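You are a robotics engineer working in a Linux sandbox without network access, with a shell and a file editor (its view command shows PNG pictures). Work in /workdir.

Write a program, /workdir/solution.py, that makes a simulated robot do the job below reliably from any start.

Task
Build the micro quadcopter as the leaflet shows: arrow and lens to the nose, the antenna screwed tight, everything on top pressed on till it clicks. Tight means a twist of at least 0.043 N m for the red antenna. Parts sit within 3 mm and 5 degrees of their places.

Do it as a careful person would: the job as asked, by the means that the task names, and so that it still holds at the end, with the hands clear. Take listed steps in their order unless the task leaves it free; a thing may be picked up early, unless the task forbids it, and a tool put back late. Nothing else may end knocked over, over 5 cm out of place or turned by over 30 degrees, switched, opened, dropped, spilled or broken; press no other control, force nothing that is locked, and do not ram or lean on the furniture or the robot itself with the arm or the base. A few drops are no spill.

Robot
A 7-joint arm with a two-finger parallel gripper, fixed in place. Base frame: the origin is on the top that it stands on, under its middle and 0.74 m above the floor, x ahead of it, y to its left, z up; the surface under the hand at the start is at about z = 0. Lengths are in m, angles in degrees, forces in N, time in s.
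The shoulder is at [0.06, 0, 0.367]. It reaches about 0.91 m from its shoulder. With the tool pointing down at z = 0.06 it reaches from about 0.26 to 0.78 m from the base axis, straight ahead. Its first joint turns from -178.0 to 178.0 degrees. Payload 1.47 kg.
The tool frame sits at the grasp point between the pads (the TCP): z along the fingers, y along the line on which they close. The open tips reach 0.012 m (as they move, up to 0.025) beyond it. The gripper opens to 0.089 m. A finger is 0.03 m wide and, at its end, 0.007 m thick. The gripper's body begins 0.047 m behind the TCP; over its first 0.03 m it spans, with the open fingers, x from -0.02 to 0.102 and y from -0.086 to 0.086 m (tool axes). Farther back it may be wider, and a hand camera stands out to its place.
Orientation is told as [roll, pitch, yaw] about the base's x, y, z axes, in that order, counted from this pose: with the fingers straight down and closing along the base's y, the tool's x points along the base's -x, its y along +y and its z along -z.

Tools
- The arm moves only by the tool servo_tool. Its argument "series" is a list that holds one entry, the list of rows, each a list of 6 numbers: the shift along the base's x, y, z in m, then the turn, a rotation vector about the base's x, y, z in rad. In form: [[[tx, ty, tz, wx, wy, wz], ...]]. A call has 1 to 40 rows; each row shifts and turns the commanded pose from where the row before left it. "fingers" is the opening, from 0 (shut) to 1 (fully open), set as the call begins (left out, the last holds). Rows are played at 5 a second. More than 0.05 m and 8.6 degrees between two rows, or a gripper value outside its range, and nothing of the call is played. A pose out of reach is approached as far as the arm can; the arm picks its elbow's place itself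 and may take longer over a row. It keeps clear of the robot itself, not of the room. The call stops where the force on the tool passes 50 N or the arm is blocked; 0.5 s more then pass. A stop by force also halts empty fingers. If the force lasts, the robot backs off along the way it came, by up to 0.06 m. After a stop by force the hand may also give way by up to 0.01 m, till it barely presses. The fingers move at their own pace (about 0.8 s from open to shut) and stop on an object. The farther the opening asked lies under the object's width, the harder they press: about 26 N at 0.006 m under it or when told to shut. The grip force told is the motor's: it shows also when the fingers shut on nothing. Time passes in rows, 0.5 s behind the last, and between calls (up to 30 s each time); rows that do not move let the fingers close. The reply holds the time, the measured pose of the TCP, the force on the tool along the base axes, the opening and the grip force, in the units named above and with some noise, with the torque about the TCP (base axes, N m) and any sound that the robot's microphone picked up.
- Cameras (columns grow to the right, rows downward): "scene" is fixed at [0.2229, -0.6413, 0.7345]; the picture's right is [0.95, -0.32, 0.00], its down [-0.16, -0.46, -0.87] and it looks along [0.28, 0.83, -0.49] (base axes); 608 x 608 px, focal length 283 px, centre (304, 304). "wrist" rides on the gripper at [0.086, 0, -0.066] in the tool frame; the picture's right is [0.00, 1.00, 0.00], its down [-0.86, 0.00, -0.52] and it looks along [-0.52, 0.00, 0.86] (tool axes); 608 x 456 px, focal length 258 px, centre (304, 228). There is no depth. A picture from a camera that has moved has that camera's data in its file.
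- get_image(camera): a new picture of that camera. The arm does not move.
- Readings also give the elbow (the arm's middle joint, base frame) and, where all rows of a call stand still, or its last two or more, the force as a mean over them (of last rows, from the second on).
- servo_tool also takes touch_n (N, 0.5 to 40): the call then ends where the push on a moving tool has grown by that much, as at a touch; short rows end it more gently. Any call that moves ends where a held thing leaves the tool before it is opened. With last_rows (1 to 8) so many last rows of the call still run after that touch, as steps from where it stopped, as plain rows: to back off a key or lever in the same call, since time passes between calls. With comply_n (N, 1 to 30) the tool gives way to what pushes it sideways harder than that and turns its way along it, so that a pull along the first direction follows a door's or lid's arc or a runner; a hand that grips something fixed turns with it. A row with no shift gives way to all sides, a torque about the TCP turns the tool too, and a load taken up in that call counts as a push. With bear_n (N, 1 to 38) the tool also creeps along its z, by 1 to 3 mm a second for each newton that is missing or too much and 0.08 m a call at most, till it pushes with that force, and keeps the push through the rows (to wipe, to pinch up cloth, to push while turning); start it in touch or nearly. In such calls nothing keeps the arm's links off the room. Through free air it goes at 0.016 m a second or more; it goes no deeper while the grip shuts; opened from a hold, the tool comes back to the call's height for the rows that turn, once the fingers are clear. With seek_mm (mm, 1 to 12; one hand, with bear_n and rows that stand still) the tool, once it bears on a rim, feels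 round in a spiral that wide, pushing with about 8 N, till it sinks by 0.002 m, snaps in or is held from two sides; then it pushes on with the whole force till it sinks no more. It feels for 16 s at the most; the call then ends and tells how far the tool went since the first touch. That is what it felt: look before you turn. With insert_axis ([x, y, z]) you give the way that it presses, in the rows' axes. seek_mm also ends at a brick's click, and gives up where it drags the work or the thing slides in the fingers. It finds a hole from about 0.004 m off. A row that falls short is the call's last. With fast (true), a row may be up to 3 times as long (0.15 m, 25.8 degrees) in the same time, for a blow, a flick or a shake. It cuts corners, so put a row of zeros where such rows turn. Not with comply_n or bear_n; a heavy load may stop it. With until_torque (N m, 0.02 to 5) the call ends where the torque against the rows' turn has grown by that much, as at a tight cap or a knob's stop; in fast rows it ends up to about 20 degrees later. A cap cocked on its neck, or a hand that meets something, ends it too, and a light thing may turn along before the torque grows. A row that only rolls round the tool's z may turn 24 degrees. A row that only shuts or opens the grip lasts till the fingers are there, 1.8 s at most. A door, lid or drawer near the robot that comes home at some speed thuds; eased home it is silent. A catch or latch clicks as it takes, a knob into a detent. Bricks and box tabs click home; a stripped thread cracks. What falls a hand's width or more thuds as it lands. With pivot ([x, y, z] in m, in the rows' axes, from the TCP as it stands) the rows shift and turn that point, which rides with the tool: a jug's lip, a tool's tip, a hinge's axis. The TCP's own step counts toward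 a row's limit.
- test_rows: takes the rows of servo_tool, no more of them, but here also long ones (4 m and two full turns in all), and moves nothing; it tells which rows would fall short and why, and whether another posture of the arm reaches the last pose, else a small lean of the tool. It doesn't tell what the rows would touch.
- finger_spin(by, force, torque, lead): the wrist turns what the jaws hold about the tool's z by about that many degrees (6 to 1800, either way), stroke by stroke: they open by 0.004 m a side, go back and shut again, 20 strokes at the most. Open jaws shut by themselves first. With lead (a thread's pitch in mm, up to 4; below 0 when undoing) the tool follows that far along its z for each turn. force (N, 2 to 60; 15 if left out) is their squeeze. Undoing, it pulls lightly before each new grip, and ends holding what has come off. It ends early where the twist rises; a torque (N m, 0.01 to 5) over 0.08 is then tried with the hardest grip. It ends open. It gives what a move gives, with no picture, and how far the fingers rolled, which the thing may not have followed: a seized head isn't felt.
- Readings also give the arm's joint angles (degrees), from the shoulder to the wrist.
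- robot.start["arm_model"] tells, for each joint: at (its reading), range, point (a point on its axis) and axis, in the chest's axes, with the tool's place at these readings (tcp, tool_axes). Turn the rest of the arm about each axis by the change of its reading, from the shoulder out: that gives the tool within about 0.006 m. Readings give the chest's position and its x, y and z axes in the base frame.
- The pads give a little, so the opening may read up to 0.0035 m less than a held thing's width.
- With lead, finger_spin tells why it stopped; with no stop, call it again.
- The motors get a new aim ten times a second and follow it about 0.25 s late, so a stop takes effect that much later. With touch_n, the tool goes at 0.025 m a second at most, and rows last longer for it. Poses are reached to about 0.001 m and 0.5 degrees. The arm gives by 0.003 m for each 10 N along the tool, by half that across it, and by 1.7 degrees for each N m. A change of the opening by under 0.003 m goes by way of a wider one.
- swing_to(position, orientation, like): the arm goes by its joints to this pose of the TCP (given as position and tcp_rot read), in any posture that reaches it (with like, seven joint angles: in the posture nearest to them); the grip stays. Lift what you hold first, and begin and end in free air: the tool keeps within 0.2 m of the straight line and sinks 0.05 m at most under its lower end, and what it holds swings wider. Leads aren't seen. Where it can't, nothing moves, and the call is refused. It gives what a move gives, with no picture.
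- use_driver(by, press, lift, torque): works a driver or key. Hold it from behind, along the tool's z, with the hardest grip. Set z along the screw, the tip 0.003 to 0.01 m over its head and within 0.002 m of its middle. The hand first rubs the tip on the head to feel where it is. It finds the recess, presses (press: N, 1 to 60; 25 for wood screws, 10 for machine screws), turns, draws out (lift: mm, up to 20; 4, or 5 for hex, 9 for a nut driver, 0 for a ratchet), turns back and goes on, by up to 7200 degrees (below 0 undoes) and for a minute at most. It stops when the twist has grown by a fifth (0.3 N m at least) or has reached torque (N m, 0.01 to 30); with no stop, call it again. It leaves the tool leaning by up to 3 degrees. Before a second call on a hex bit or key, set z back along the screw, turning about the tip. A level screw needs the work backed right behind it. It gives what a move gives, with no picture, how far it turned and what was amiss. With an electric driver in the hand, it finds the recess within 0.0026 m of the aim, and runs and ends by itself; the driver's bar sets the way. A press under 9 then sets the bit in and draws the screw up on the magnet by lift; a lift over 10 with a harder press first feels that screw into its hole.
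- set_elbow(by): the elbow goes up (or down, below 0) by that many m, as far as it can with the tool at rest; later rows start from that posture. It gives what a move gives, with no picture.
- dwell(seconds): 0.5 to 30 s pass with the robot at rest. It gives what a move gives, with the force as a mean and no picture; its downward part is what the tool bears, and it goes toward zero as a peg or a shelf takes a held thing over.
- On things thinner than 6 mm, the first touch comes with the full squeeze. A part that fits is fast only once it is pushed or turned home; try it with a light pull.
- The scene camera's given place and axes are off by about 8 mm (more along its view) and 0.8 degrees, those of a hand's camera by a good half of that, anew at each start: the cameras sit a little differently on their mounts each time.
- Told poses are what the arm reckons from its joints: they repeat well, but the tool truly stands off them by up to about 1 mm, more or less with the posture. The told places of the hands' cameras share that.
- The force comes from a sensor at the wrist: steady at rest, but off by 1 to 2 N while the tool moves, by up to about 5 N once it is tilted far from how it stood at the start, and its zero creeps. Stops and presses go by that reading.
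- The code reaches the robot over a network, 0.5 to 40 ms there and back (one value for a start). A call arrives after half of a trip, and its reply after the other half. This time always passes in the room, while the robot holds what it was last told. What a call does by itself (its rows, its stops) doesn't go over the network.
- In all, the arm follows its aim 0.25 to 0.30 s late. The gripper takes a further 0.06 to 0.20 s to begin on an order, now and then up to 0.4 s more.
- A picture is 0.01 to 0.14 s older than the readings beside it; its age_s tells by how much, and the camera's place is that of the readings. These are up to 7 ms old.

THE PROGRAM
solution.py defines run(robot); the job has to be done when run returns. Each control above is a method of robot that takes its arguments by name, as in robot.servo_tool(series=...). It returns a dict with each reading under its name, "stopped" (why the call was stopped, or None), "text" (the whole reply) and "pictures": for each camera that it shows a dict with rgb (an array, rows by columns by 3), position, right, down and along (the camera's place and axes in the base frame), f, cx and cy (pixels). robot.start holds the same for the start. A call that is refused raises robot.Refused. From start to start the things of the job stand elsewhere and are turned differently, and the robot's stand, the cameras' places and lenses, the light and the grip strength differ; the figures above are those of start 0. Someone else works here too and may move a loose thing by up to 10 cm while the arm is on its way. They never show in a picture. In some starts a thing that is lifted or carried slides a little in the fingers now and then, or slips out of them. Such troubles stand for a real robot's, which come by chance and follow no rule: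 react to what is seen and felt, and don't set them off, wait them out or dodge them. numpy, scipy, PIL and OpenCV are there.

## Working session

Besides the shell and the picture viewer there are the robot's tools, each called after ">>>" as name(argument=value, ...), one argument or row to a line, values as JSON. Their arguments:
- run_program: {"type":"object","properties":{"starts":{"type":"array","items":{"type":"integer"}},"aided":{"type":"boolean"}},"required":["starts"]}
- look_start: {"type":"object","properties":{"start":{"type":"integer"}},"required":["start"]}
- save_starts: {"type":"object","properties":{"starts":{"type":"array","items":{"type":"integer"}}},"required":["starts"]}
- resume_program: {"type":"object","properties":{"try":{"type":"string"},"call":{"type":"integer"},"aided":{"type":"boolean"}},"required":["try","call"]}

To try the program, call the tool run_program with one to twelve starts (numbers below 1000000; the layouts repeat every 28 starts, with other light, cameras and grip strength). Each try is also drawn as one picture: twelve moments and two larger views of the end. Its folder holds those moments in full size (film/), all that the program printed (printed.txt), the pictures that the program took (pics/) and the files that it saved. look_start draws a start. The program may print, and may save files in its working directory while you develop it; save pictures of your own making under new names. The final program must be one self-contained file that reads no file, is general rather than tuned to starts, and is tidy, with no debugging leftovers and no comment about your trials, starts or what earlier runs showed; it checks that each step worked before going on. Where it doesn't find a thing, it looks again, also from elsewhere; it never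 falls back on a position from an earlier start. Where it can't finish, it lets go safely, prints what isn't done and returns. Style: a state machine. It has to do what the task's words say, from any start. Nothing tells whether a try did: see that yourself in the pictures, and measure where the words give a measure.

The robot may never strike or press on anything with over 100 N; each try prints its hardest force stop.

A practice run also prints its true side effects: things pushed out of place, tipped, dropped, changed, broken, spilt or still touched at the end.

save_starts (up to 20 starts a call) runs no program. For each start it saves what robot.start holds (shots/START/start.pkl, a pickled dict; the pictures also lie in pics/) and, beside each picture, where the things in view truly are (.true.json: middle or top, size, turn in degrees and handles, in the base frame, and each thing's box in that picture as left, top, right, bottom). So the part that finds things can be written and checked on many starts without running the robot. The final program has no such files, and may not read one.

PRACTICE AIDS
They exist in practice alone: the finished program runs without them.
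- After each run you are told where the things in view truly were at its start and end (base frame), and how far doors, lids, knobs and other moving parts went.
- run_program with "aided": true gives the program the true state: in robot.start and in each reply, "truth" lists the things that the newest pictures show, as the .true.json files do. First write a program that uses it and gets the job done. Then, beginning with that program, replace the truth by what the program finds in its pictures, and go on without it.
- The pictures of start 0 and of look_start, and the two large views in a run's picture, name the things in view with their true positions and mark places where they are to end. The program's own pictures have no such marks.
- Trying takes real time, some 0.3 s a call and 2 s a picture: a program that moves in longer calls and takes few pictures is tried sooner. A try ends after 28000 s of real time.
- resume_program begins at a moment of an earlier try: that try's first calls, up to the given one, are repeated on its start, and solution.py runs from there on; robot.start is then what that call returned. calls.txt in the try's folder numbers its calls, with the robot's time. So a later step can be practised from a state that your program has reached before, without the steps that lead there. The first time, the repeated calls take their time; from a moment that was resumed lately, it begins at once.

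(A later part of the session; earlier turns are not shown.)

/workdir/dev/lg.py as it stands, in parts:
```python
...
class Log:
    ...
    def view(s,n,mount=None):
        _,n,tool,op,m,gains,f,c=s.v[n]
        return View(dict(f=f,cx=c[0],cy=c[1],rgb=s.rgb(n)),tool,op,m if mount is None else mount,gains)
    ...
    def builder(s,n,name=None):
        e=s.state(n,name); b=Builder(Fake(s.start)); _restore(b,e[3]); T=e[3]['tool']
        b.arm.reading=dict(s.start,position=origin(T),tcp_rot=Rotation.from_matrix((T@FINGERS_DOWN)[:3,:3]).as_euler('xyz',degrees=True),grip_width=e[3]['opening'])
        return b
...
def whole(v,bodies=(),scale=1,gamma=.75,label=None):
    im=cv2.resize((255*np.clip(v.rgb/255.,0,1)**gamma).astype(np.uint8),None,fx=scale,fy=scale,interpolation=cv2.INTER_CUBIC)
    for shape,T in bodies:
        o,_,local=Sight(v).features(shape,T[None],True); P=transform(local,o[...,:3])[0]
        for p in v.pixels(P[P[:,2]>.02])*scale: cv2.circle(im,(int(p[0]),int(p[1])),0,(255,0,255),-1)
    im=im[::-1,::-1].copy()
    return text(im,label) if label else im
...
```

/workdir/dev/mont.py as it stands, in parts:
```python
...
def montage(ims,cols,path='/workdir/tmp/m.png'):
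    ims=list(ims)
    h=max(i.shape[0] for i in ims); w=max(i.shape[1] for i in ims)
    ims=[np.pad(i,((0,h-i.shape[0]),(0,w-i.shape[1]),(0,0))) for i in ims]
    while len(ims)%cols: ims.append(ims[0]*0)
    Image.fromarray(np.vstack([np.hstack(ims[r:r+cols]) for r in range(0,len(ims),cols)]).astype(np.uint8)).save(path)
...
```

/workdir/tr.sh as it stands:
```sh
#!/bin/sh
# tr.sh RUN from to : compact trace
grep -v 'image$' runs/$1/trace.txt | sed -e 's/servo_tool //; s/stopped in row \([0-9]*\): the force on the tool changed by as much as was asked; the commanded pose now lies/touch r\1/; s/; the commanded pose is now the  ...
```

```bash
cd /workdir && grep -n "SCREW\|spin" runs/022_start56/trace.txt | cut -c1-330 | head -40; cat runs/022_start56/printed.txt
```

```text
230:  #189 t=269.7 finger_spin  {'by': 180, 'torque': 0.058, 'lead': 0.7, 'force': 15} p=[0.3702, 0.3241, 0.1207] rot=[1.2, 0.1, 36.5] F=[0.1, 0.3, 0.0] w=0.0272 g=0.0 j=[72, 20, -24, 133, 19, 30, 176]
232:  #191 t=319.3 finger_spin  {'by': 720, 'torque': 0.058, 'lead': 0.7, 'force': 15} p=[0.3724, 0.325, 0.1184] rot=[0.2, 0.0, 36.2] F=[0.0, 0.2, 0.0] w=0.0264 g=0.0 j=[78, 22, -31, 132, 22, 31, 174]
234:  #193 t=372.8 finger_spin  {'by': 720, 'torque': 0.058, 'lead': 0.7, 'force': 15} p=[0.3742, 0.3247, 0.1187] rot=[0.5, -0.8, -168.2] F=[-0.2, 0.2, 0.4] w=0.0272 g=0.1 j=[55, 19, -9, 132, 6, 30, 30] STOP the twist at the wrist rose to the torque asked for
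236:  #195 t=385.2 finger_spin  {'by': 360, 'torque': 0.058, 'lead': 0.7, 'force': 15} p=[0.3754, 0.3249, 0.1175] rot=[0.0, -0.3, -169.3] F=[-0.2, 0.2, 0.2] w=0.0264 g=0.0 j=[55, 19, -9, 132, 6, 29, 30] STOP the twist at the wrist rose to the torque asked for
284:  #232 t=435.7 finger_spin  {'by': 180, 'torque': 0.058, 'lead': 0.7, 'force': 15} p=[0.3759, 0.3272, 0.1152] rot=[0.5, 0.2, -145.0] F=[-0.1, 0.2, 0.2] w=0.0264 g=0.0 j=[53, 20, -6, 132, 3, 28, 9] STOP the twist at the wrist rose to the torque asked for
286:  #234 t=448.0 finger_spin  {'by': 720, 'torque': 0.058, 'lead': 0.7, 'force': 15} p=[0.3759, 0.3261, 0.1156] rot=[-0.2, 0.1, -152.1] F=[-0.3, 0.0, 0.1] w=0.0264 g=0.0 j=[53, 19, -7, 132, 5, 28, 14] STOP the twist at the wrist rose to the torque asked for
322:  #263 t=488.9 finger_spin  {'by': 180, 'torque': 0.058, 'lead': 0.7, 'force': 15} p=[0.3757, 0.3266, 0.1153] rot=[0.0, -0.5, -147.4] F=[-0.2, 0.1, 0.2] w=0.0272 g=0.1 j=[53, 20, -7, 132, 5, 29, 10] STOP the twist at the wrist rose to the torque asked for
324:  #265 t=501.0 finger_spin  {'by': 720, 'torque': 0.058, 'lead': 0.7, 'force': 15} p=[0.3741, 0.3263, 0.1164] rot=[-0.1, -0.1, -151.8] F=[-0.3, 0.2, 0.2] w=0.026 g=0.1 j=[54, 19, -7, 132, 5, 29, 14] STOP the twist at the wrist rose to the torque asked for
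CHECK: the antenna is not fast on its seat
CHECK: the antenna is not fast on its seat
SEAT: the duct does not go onto its seat
SEAT: the duct does not go onto its seat
SEAT: the duct does not go onto its seat
SEAT: the duct does not go onto its seat
SEAT: the duct does not go onto its seat
SEAT: the duct does not go onto its seat
SEAT: the duct does not go onto its seat
SEAT: the duct does not go onto its seat
SEAT: the duct does not go onto its seat
Not done: duct, duct, duct, orange propeller, green propeller, green propeller, orange propeller, a catch that has let go, a catch that has let go.
clock 1768.5 calls 1461 cpu 145 rss 300
```

```bash
cd /workdir && ./tr.sh 022_start56 170 270 230
```

```text
  #170 t=229.9 11 {fingers: 1.0} p=[0.2275,0.2545,0.1214] rot=[19.7,4.2,135.8] F=[-0.1,-0.1,0.1] w=0.0888 g=0.0 j=[65,8,-8,145,1,47,101]
  #173 t=237.1 32 {fingers: 1.0} p=[0.2215,0.2547,0.123] rot=[-19.8,1.1,-30.2] F=[0.0,0.3,-0.2] w=0.0888 g=0.1 j=[54,7,3,146,0,47,-92]
== grip #174 t=237.1 tries=0 built=4 antenna (210.0,231.8,18.0) tilt 0.0 yaw 127.0 score 0.80
  grip_for 0.5s direct=True w=17.4 open=33.4 lean=0 slant=0 heading=9 at=[  6.3 -10.8  70.5]
  #175 t=239.4 1 {fingers: 0.376} p=[0.2214,0.2547,0.1229] rot=[-19.8,1.1,-30.3] F=[0.2,0.3,-0.3] w=0.0335 g=0.1 j=[54,7,3,146,0,47,-92]
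  #177 t=243.1 15 p=[0.2152,0.2437,0.1282] rot=[-0.1,-0.1,-113.1] F=[0.2,0.4,0.0] w=0.0335 g=0.1 j=[52,-8,7,166,2,22,-11]
  confirm True (210.0,231.7,18.0) tilt 0.0 yaw 125.7
  #180 t=245.4 8 {touch_n: 4} p=[0.2151,0.2431,0.0886] rot=[-0.1,-0.3,-114.0] F=[0.2,0.5,0.1] w=0.0335 g=0.1 j=[50,4,6,165,-2,12,-8]
  #181 t=246.5 1 {fingers: 0.0} p=[0.2153,0.2432,0.0888] rot=[-0.1,-0.3,-114.5] F=[-0.1,0.6,0.4] w=0.0176 g=27.6 j=[50,4,6,165,-2,12,-7]
  #182 t=247.9 4 p=[0.215,0.243,0.1282] rot=[-0.1,-0.1,-114.5] F=[0.0,0.3,-0.2] w=0.0176 g=28.1 j=[51,-8,7,166,3,22,-10]
  hold moved 0.72 turned 0.6 score 0.70 part (209.6,231.2,57.9) tilt 0.1 yaw 126.3
== seat #183 t=247.9 tries=0 built=4 antenna (210.0,231.7,18.0) tilt 0.0 yaw 125.7 score 0.80
  #185 t=250.3 8 p=[0.3849,0.3359,0.1314] rot=[0.1,-0.2,-136.0] F=[0.0,0.5,-0.1] w=0.0176 g=28.2 j=[46,19,0,129,0,32,2]
  hold moved 0.29 turned 0.3 score 0.68 part (375.6,326.5,60.8) tilt 0.3 yaw 104.9
  frame (374.9,279.2,26.0) tilt 0.0 yaw -0.1
  #187 t=251.7 3 {touch_n: 3} p=[0.3844,0.3359,0.1216] rot=[0.1,-0.2,-135.9] F=[0.1,0.3,0.0] w=0.0176 g=27.7 j=[46,20,0,129,0,31,2]
  #188 t=253.5 11 {touch_n: 3} p=[0.3846,0.3359,0.1174] rot=[0.1,-0.3,-135.9] F=[-0.2,0.2,0.7] w=0.0176 g=27.9 j=[46,21,0,129,0,30,2] STOP touch r6 on the rows line,as far along as the tool got
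== screw #188 t=253.5 tries=0 built=4 antenna (210.0,231.7,18.0) tilt 0.0 yaw 125.7 score 0.80
  #189 t=269.7 finger_spin  {by: 180,torque: 0.058,lead: 0.7,force: 15} p=[0.3702,0.3241,0.1207] rot=[1.2,0.1,36.5] F=[0.1,0.3,0.0] w=0.0272 g=0.0 j=[72,20,-24,133,19,30,176]
  #190 t=271.1 4 {touch_n: 3} p=[0.3751,0.3267,0.1166] rot=[0.1,0.3,36.6] F=[0.0,0.2,0.2] w=0.0272 g=0.1 j=[72,21,-25,132,18,30,176]
  #191 t=319.3 finger_spin  {by: 720,torque: 0.058,lead: 0.7,force: 15} p=[0.3724,0.325,0.1184] rot=[0.2,0.0,36.2] F=[0.0,0.2,0.0] w=0.0264 g=0.0 j=[78,22,-31,132,22,31,174]
  #192 t=320.2 2 {touch_n: 3} p=[0.375,0.3259,0.1173] rot=[0.2,0.0,36.2] F=[-0.1,0.2,0.2] w=0.0264 g=0.1 j=[80,23,-33,131,24,31,172]
  #193 t=372.8 finger_spin  {by: 720,torque: 0.058,lead: 0.7,force: 15} p=[0.3742,0.3247,0.1187] rot=[0.5,-0.8,-168.2] F=[-0.2,0.2,0.4] w=0.0272 g=0.1 j=[55,19,-9,132,6,30,30] STOP the twist at the wrist rose to the torque asked f
  #194 t=373.7 2 {touch_n: 3} p=[0.3755,0.326,0.1176] rot=[0.0,-0.3,-168.2] F=[-0.2,0.2,0.4] w=0.0272 g=0.1 j=[55,19,-9,132,6,29,29]
  #195 t=385.2 finger_spin  {by: 360,torque: 0.058,lead: 0.7,force: 15} p=[0.3754,0.3249,0.1175] rot=[0.0,-0.3,-169.3] F=[-0.2,0.2,0.2] w=0.0264 g=0.0 j=[55,19,-9,132,6,29,30] STOP the twist at the wrist rose to the torque asked f
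  #196 t=386.8 5 p=[0.3756,0.3249,0.157] rot=[0.0,-0.3,-169.3] F=[-0.2,0.0,0.4] w=0.0264 g=0.2 j=[56,13,-10,132,4,35,32]
== check #196 t=386.8 tries=0 built=4 antenna (375.3,326.4,46.8) tilt 0.2 yaw 105.0 score 0.80
  on_seat False clicked=True score 0.68 off (0.1,-0.0,7.2) tilt 2.0 yaw -0.2
  #199 t=388.7 3 {fingers: 1.0} p=[0.3771,0.3297,0.151] rot=[0.0,-0.3,-164.8] F=[-0.2,-0.1,0.4] w=0.0888 g=0.1 j=[55,15,-9,131,4,35,28]
  #202 t=393.0 18 {fingers: 1.0} p=[0.3711,0.3265,0.1513] rot=[-0.2,-0.1,-44.7] F=[-0.3,0.2,0.2] w=0.0888 g=0.0 j=[36,14,10,132,-4,34,-86]
  on_seat False clicked=True score 0.69 off (0.4,-0.1,6.0) tilt 2.3 yaw 0.4
  !! check: the antenna is not fast on its seat
== choose #203 t=393.0 tries=1 built=4 antenna (374.9,326.2,42.0) tilt 0.0 yaw 104.9 score 0.80
== inspect #203 t=393.0 tries=1 built=4 antenna (374.9,326.2,42.0) tilt 0.0 yaw 104.9 score 0.80
  #205 t=395.8 10 {fingers: 1.0} p=[0.3731,0.3299,0.1515] rot=[0.1,0.2,-104.9] F=[0.0,0.1,0.2] w=0.0888 g=0.1 j=[47,14,0,132,0,34,-29]
  #208 t=400.1 18 {fingers: 1.0} p=[0.3797,0.327,0.1512] rot=[0.0,0.0,134.9] F=[-0.1,-0.1,0.3] w=0.0884 g=0.1 j=[63,15,-18,131,8,35,85]
== grip #209 t=400.1 tries=1 built=4 antenna (374.0,326.3,47.8) tilt 2.1 yaw 100.7 score 0.71
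  grip_for 0.4s direct=True w=17.4 open=33.4 lean=2 slant=0 heading=-5 at=[ 0. -0. 68.]
  #210 t=402.2 1 {fingers: 0.376} p=[0.3797,0.327,0.1513] rot=[0.0,0.0,135.0] F=[-0.2,0.0,0.3] w=0.0332 g=0.1 j=[63,15,-18,131,8,35,85]
  #212 t=405.5 13 p=[0.3744,0.3225,0.1556] rot=[-1.4,1.5,-139.3] F=[-0.2,0.2,0.1] w=0.0332 g=0.1 j=[50,12,-4,134,4,32,2]
  confirm True (373.9,326.4,47.9) tilt 2.3 yaw 101.3
  #215 t=407.8 8 {touch_n: 4} p=[0.3733,0.3235,0.1157] rot=[-1.4,1.4,-138.9] F=[0.0,0.0,0.3] w=0.0332 g=0.1 j=[49,18,-3,134,5,26,0]
  #216 t=408.9 1 {fingers: 0.0} p=[0.3736,0.3238,0.1156] rot=[-1.7,1.6,-138.9] F=[-0.1,-0.5,0.5] w=0.0176 g=28.0 j=[48,18,-3,134,6,26,0]
  #217 t=410.5 5 p=[0.3751,0.3233,0.1556] rot=[-1.7,1.7,-138.9] F=[0.0,0.0,-1.2] w=0.0176 g=28.0 j=[48,12,-3,134,4,32,1]
  hold moved 0.81 turned 1.1 score 0.58 part (374.5,326.5,88.1) tilt 3.2 yaw 101.5
== seat #218 t=410.5 tries=1 built=4 antenna (373.9,326.4,47.9) tilt 2.3 yaw 101.3 score 0.71
  #220 t=411.8 3 p=[0.3751,0.3271,0.1291] rot=[0.9,0.1,-135.3] F=[-0.3,0.0,-0.7] w=0.0176 g=27.9 j=[53,17,-6,132,2,30,0]
  hold moved 0.16 turned 0.4 score 0.58 part (375.0,326.6,61.5) tilt 0.3 yaw 105.4
  frame (374.9,279.2,26.0) tilt 0.0 yaw -0.1
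  #222 t=413.5 3 {touch_n: 3} p=[0.3751,0.3268,0.1214] rot=[1.3,0.1,-135.8] F=[-0.2,0.2,-1.2] w=0.0176 g=27.6 j=[53,18,-6,132,2,29,2] STOP touch r3 on the rows line,as far along as the tool got
  #223 t=415.5 13 {touch_n: 3} p=[0.3743,0.3267,0.1166] rot=[0.7,0.3,-135.8] F=[-0.1,0.1,-1.2] w=0.0176 g=27.9 j=[52,19,-6,133,2,28,0] STOP touch r8 on the rows line,as far along as the tool got
  #224 t=416.7 3 p=[0.3744,0.3267,0.1288] rot=[0.7,0.4,-135.8] F=[-0.4,-0.3,-1.3] w=0.0176 g=27.6 j=[52,17,-6,133,2,30,1]
  hold moved 0.32 turned 1.0 score 0.62 part (374.7,326.6,61.1) tilt 0.2 yaw 104.0
  frame (374.9,279.2,26.0) tilt 0.0 yaw -0.1
  #226 t=418.1 3 {touch_n: 3} p=[0.3755,0.3268,0.1193] rot=[1.0,0.6,-134.8] F=[-0.2,0.2,-1.0] w=0.0176 g=27.9 j=[52,19,-6,133,2,28,0]
  #227 t=420.1 11 {touch_n: 3} p=[0.3757,0.3273,0.1154] rot=[1.0,0.5,-134.8] F=[0.2,0.0,0.6] w=0.0176 g=28.1 j=[52,19,-6,132,2,28,0] STOP touch r7 on the rows line,as far along as the tool got
  #228 t=421.2 3 p=[0.3747,0.3269,0.1288] rot=[1.0,0.2,-134.8] F=[-0.8,-0.3,-1.5] w=0.0176 g=28.2 j=[52,17,-6,132,1,30,0]
  hold moved 0.14 turned 0.7 score 0.62 part (375.2,326.5,61.0) tilt 0.2 yaw 105.7
  frame (374.9,279.2,26.0) tilt 0.0 yaw -0.1
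  #230 t=422.6 3 {touch_n: 3} p=[0.3753,0.3274,0.119] rot=[1.0,0.3,-135.3] F=[-0.4,0.3,-0.9] w=0.0176 g=27.5 j=[52,19,-6,132,2,29,1]
  #231 t=424.5 11 {touch_n: 3} p=[0.3753,0.3272,0.1152] rot=[0.8,0.0,-135.5] F=[-0.4,0.3,0.3] w=0.0176 g=28.2 j=[52,20,-5,132,2,28,1] STOP touch r7 on the rows line,as far along as the tool got
== screw #231 t=424.5 tries=1 built=4 antenna (373.9,326.4,47.9) tilt 2.3 yaw 101.3 score 0.71
  #232 t=435.7 finger_spin  {by: 180,torque: 0.058,lead: 0.7,force: 15} p=[0.3759,0.3272,0.1152] rot=[0.5,0.2,-145.0] F=[-0.1,0.2,0.2] w=0.0264 g=0.0 j=[53,20,-6,132,3,28,9] STOP the twist at the wrist rose to the torque asked for
  #233 t=436.5 1 {touch_n: 3} p=[0.375,0.3261,0.1153] rot=[0.1,0.1,-144.9] F=[-0.4,0.1,0.2] w=0.0264 g=0.1 j=[52,19,-6,132,4,28,8]
  #234 t=448.0 finger_spin  {by: 720,torque: 0.058,lead: 0.7,force: 15} p=[0.3759,0.3261,0.1156] rot=[-0.2,0.1,-152.1] F=[-0.3,0.0,0.1] w=0.0264 g=0.0 j=[53,19,-7,132,5,28,14] STOP the twist at the wrist rose to the torque asked f
  #235 t=449.3 4 p=[0.3754,0.3258,0.1553] rot=[-0.2,0.2,-152.1] F=[-0.2,0.0,0.0] w=0.0264 g=0.1 j=[53,13,-7,132,3,34,16]
== check #235 t=449.3 tries=1 built=4 antenna (375.4,326.8,47.4) tilt 0.2 yaw 105.0 score 0.71
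  on_seat False clicked=True score 0.67 off (0.5,-0.1,4.0) tilt 0.2 yaw 0.2
  #238 t=450.7 3 {fingers: 1.0} p=[0.3756,0.3298,0.1513] rot=[0.0,-0.3,-150.1] F=[0.1,0.1,0.3] w=0.0884 g=0.1 j=[53,15,-7,131,3,35,14]
  #241 t=455.0 18 {fingers: 1.0} p=[0.3703,0.3254,0.1511] rot=[0.2,-0.1,-30.1] F=[-0.3,0.2,0.1] w=0.0884 g=0.1 j=[34,14,12,133,-5,34,-100]
  on_seat False clicked=True score 0.69 off (0.8,-1.4,5.8) tilt 0.4 yaw 0.3
  !! check: the antenna is not fast on its seat
== choose #242 t=455.0 tries=2 built=4 antenna (374.9,326.2,42.0) tilt 0.0 yaw 104.9 score 0.71
== inspect #242 t=455.0 tries=2 built=4 antenna (374.9,326.2,42.0) tilt 0.0 yaw 104.9 score 0.71
  #244 t=458.2 12 {fingers: 1.0} p=[0.373,0.3295,0.1506] rot=[0.0,-0.1,-105.2] F=[-0.2,0.1,0.1] w=0.0884 g=0.1 j=[46,14,0,132,0,34,-28]
  #247 t=462.4 17 {fingers: 1.0} p=[0.3791,0.3257,0.1514] rot=[0.1,-0.1,135.0] F=[-0.1,0.1,0.2] w=0.0884 g=0.0 j=[64,15,-18,131,8,35,84]
== grip #248 t=462.4 tries=2 built=4 antenna (376.3,327.3,47.9) tilt 0.4 yaw 95.9 score 0.73
  grip_for 0.4s direct=True w=17.4 open=33.4 lean=0 slant=0 heading=5 at=[ 0. -0. 68.]
  #249 t=464.9 1 {fingers: 0.376} p=[0.3791,0.3258,0.1514] rot=[0.1,-0.1,135.1] F=[-0.1,0.1,0.2] w=0.0335 g=0.0 j=[64,15,-18,131,8,35,84]
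  #251 t=468.5 15 p=[0.3766,0.3273,0.1556] rot=[0.3,0.5,-129.0] F=[-0.2,-0.1,-0.1] w=0.0335 g=0.1 j=[50,13,-4,132,1,34,-6]
  confirm True (376.2,327.4,47.8) tilt 0.4 yaw 93.0
  #254 t=471.0 9 {touch_n: 4} p=[0.3761,0.3271,0.116] rot=[-0.2,0.2,-131.8] F=[-0.2,0.2,0.3] w=0.0335 g=0.0 j=[49,19,-3,132,3,28,-4]
  #255 t=472.1 1 {fingers: 0.0} p=[0.3761,0.3271,0.116] rot=[-0.2,0.3,-131.8] F=[-0.4,0.4,0.2] w=0.0176 g=28.2 j=[49,19,-3,132,2,28,-4]
  #256 t=473.5 4 p=[0.3764,0.327,0.1562] rot=[0.1,0.4,-131.9] F=[-0.1,0.2,-1.3] w=0.0176 g=27.9 j=[49,13,-3,132,1,34,-3]
  hold moved 0.23 turned 1.3 score 0.61 part (377.0,327.3,87.9) tilt 0.7 yaw 94.2
== seat #257 t=473.5 tries=2 built=4 antenna (376.2,327.4,47.8) tilt 0.4 yaw 93.0 score 0.73
  #259 t=474.9 3 p=[0.375,0.3262,0.1293] rot=[0.2,0.1,-135.9] F=[-0.6,-0.1,-0.4] w=0.0176 g=28.5 j=[50,17,-3,132,2,30,1]
  hold moved 0.17 turned 1.4 score 0.63 part (375.6,326.2,61.0) tilt 0.7 yaw 91.5
  frame (374.9,279.2,26.0) tilt 0.0 yaw -0.1
  #261 t=476.2 3 {touch_n: 3} p=[0.375,0.3267,0.1191] rot=[-0.4,-0.4,-137.6] F=[-0.2,0.1,-0.8] w=0.0176 g=28.6 j=[52,19,-6,132,4,30,0]
  #262 t=478.0 10 {touch_n: 3} p=[0.3753,0.3264,0.1158] rot=[-0.3,-0.6,-137.5] F=[0.4,0.4,0.3] w=0.0176 g=27.7 j=[52,20,-6,132,4,30,0] STOP touch r6 on the rows line,as far along as the tool got
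== screw #262 t=478.0 tries=2 built=4 antenna (376.2,327.4,47.8) tilt 0.4 yaw 93.0 score 0.73
  #263 t=488.9 finger_spin  {by: 180,torque: 0.058,lead: 0.7,force: 15} p=[0.3757,0.3266,0.1153] rot=[0.0,-0.5,-147.4] F=[-0.2,0.1,0.2] w=0.0272 g=0.1 j=[53,20,-7,132,5,29,10] STOP the twist at the wrist rose to the torque asked f
  #264 t=489.6 1 {touch_n: 3} p=[0.3754,0.3255,0.1163] rot=[-0.2,-0.1,-147.5] F=[0.0,0.2,0.2] w=0.0272 g=0.2 j=[53,19,-7,132,5,29,10]
  #265 t=501.0 finger_spin  {by: 720,torque: 0.058,lead: 0.7,force: 15} p=[0.3741,0.3263,0.1164] rot=[-0.1,-0.1,-151.8] F=[-0.3,0.2,0.2] w=0.026 g=0.1 j=[54,19,-7,132,5,29,14] STOP the twist at the wrist rose to the torque asked f
  #266 t=502.6 5 p=[0.3743,0.3263,0.1563] rot=[-0.1,0.0,-151.8] F=[-0.2,0.1,-0.1] w=0.026 g=0.1 j=[54,13,-8,132,3,35,15]
== check #266 t=502.6 tries=2 built=4 antenna (374.9,326.3,47.5) tilt 0.2 yaw 89.9 score 0.73
  on_seat True clicked=True score 0.65 off (0.1,0.4,2.0) tilt 0.5 yaw 0.1
== choose #267 t=502.6 tries=0 built=5 
== inspect #267 t=502.6 tries=0 built=5 duct (186.5,153.4,18.0) tilt 0.0 yaw 41.8 score 0.83
  #269 t=506.6 16 {fingers: 1.0} p=[0.2082,0.1741,0.1029] rot=[20.2,1.8,135.4] F=[-0.2,-0.1,0.1] w=0.0888 g=0.0 j=[56,1,-6,160,0,39,95]
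```

```bash
cd /workdir && cat > tmp/f1.py <<'E'
import sys; sys.path.insert(0,'/workdir/dev')
from lg import *
L=Log(sys.argv[1]); a,b=int(sys.argv[2]),int(sys.argv[3])
ims=[]
for n in L.v:
    if a<=n<=b:
        B=L.builder(n); v=L.view(n)
        ims.append(whole(v,[(B.room.frame_shape,B.room.frame)] if len(sys.argv)>4 else [],label=str(n)))
montage(ims[:12],cols=3)
E
cat dev/mont.py; python tmp/f1.py 022_start56 183 230 f
```

```text
import numpy as np, cv2
from PIL import Image
def montage(ims,cols,path='/workdir/tmp/m.png'):
    ims=list(ims)
    h=max(i.shape[0] for i in ims); w=max(i.shape[1] for i in ims)
    ims=[np.pad(i,((0,h-i.shape[0]),(0,w-i.shape[1]),(0,0))) for i in ims]
    while len(ims)%cols: ims.append(ims[0]*0)
    Image.fromarray(np.vstack([np.hstack(ims[r:r+cols]) for r in range(0,len(ims),cols)]).astype(np.uint8)).save(path)
def proj(pic,X):
    d=np.asarray(X)-pic['position']; z=d@pic['along']
    return np.stack([pic['cx']+pic['f']*(d@pic['right'])/z,pic['cy']+pic['f']*(d@pic['down'])/z],-1)
def crop(im,uv,w,out=450,flip=False,gamma=1):
    s=out/w; M=np.array([[s,0,out/2-s*uv[0]],[0,s,out/2-s*uv[1]]])
    r=cv2.warpAffine(np.ascontiguousarray(im),M,(out,out),flags=cv2.INTER_CUBIC)
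    if gamma!=1: r=(255*(r/255.)**gamma).astype(np.uint8)
    return r[::-1,::-1] if flip else r
def ortho(pic,c,size,out=900,yaw=0,gamma=0.6,step=0.01):
    g=(np.arange(out)-out/2)*size/out; X,Y=np.meshgrid(g,-g); a=np.radians(yaw)
    P=np.stack([c[0]+X*np.cos(a)-Y*np.sin(a),c[1]+X*np.sin(a)+Y*np.cos(a),X*0+c[2]],-1)
    uv=(proj(pic,P)-0.5).astype(np.float32)
    im=cv2.remap(np.ascontiguousarray(pic['rgb']),uv[...,0],uv[...,1],cv2.INTER_CUBIC)
    im=(255*(im/255.)**gamma).astype(np.uint8)
    n=int(size/2/step)
    for i in range(-n,n+1):
        for j in range(-n,n+1):
            cv2.drawMarker(im,(int(out/2+i*step/size*out),int(out/2+j*step/size*out)),(0,255,255) if i and j else (255,0,255),cv2.MARKER_CROSS,7)
    return im
```

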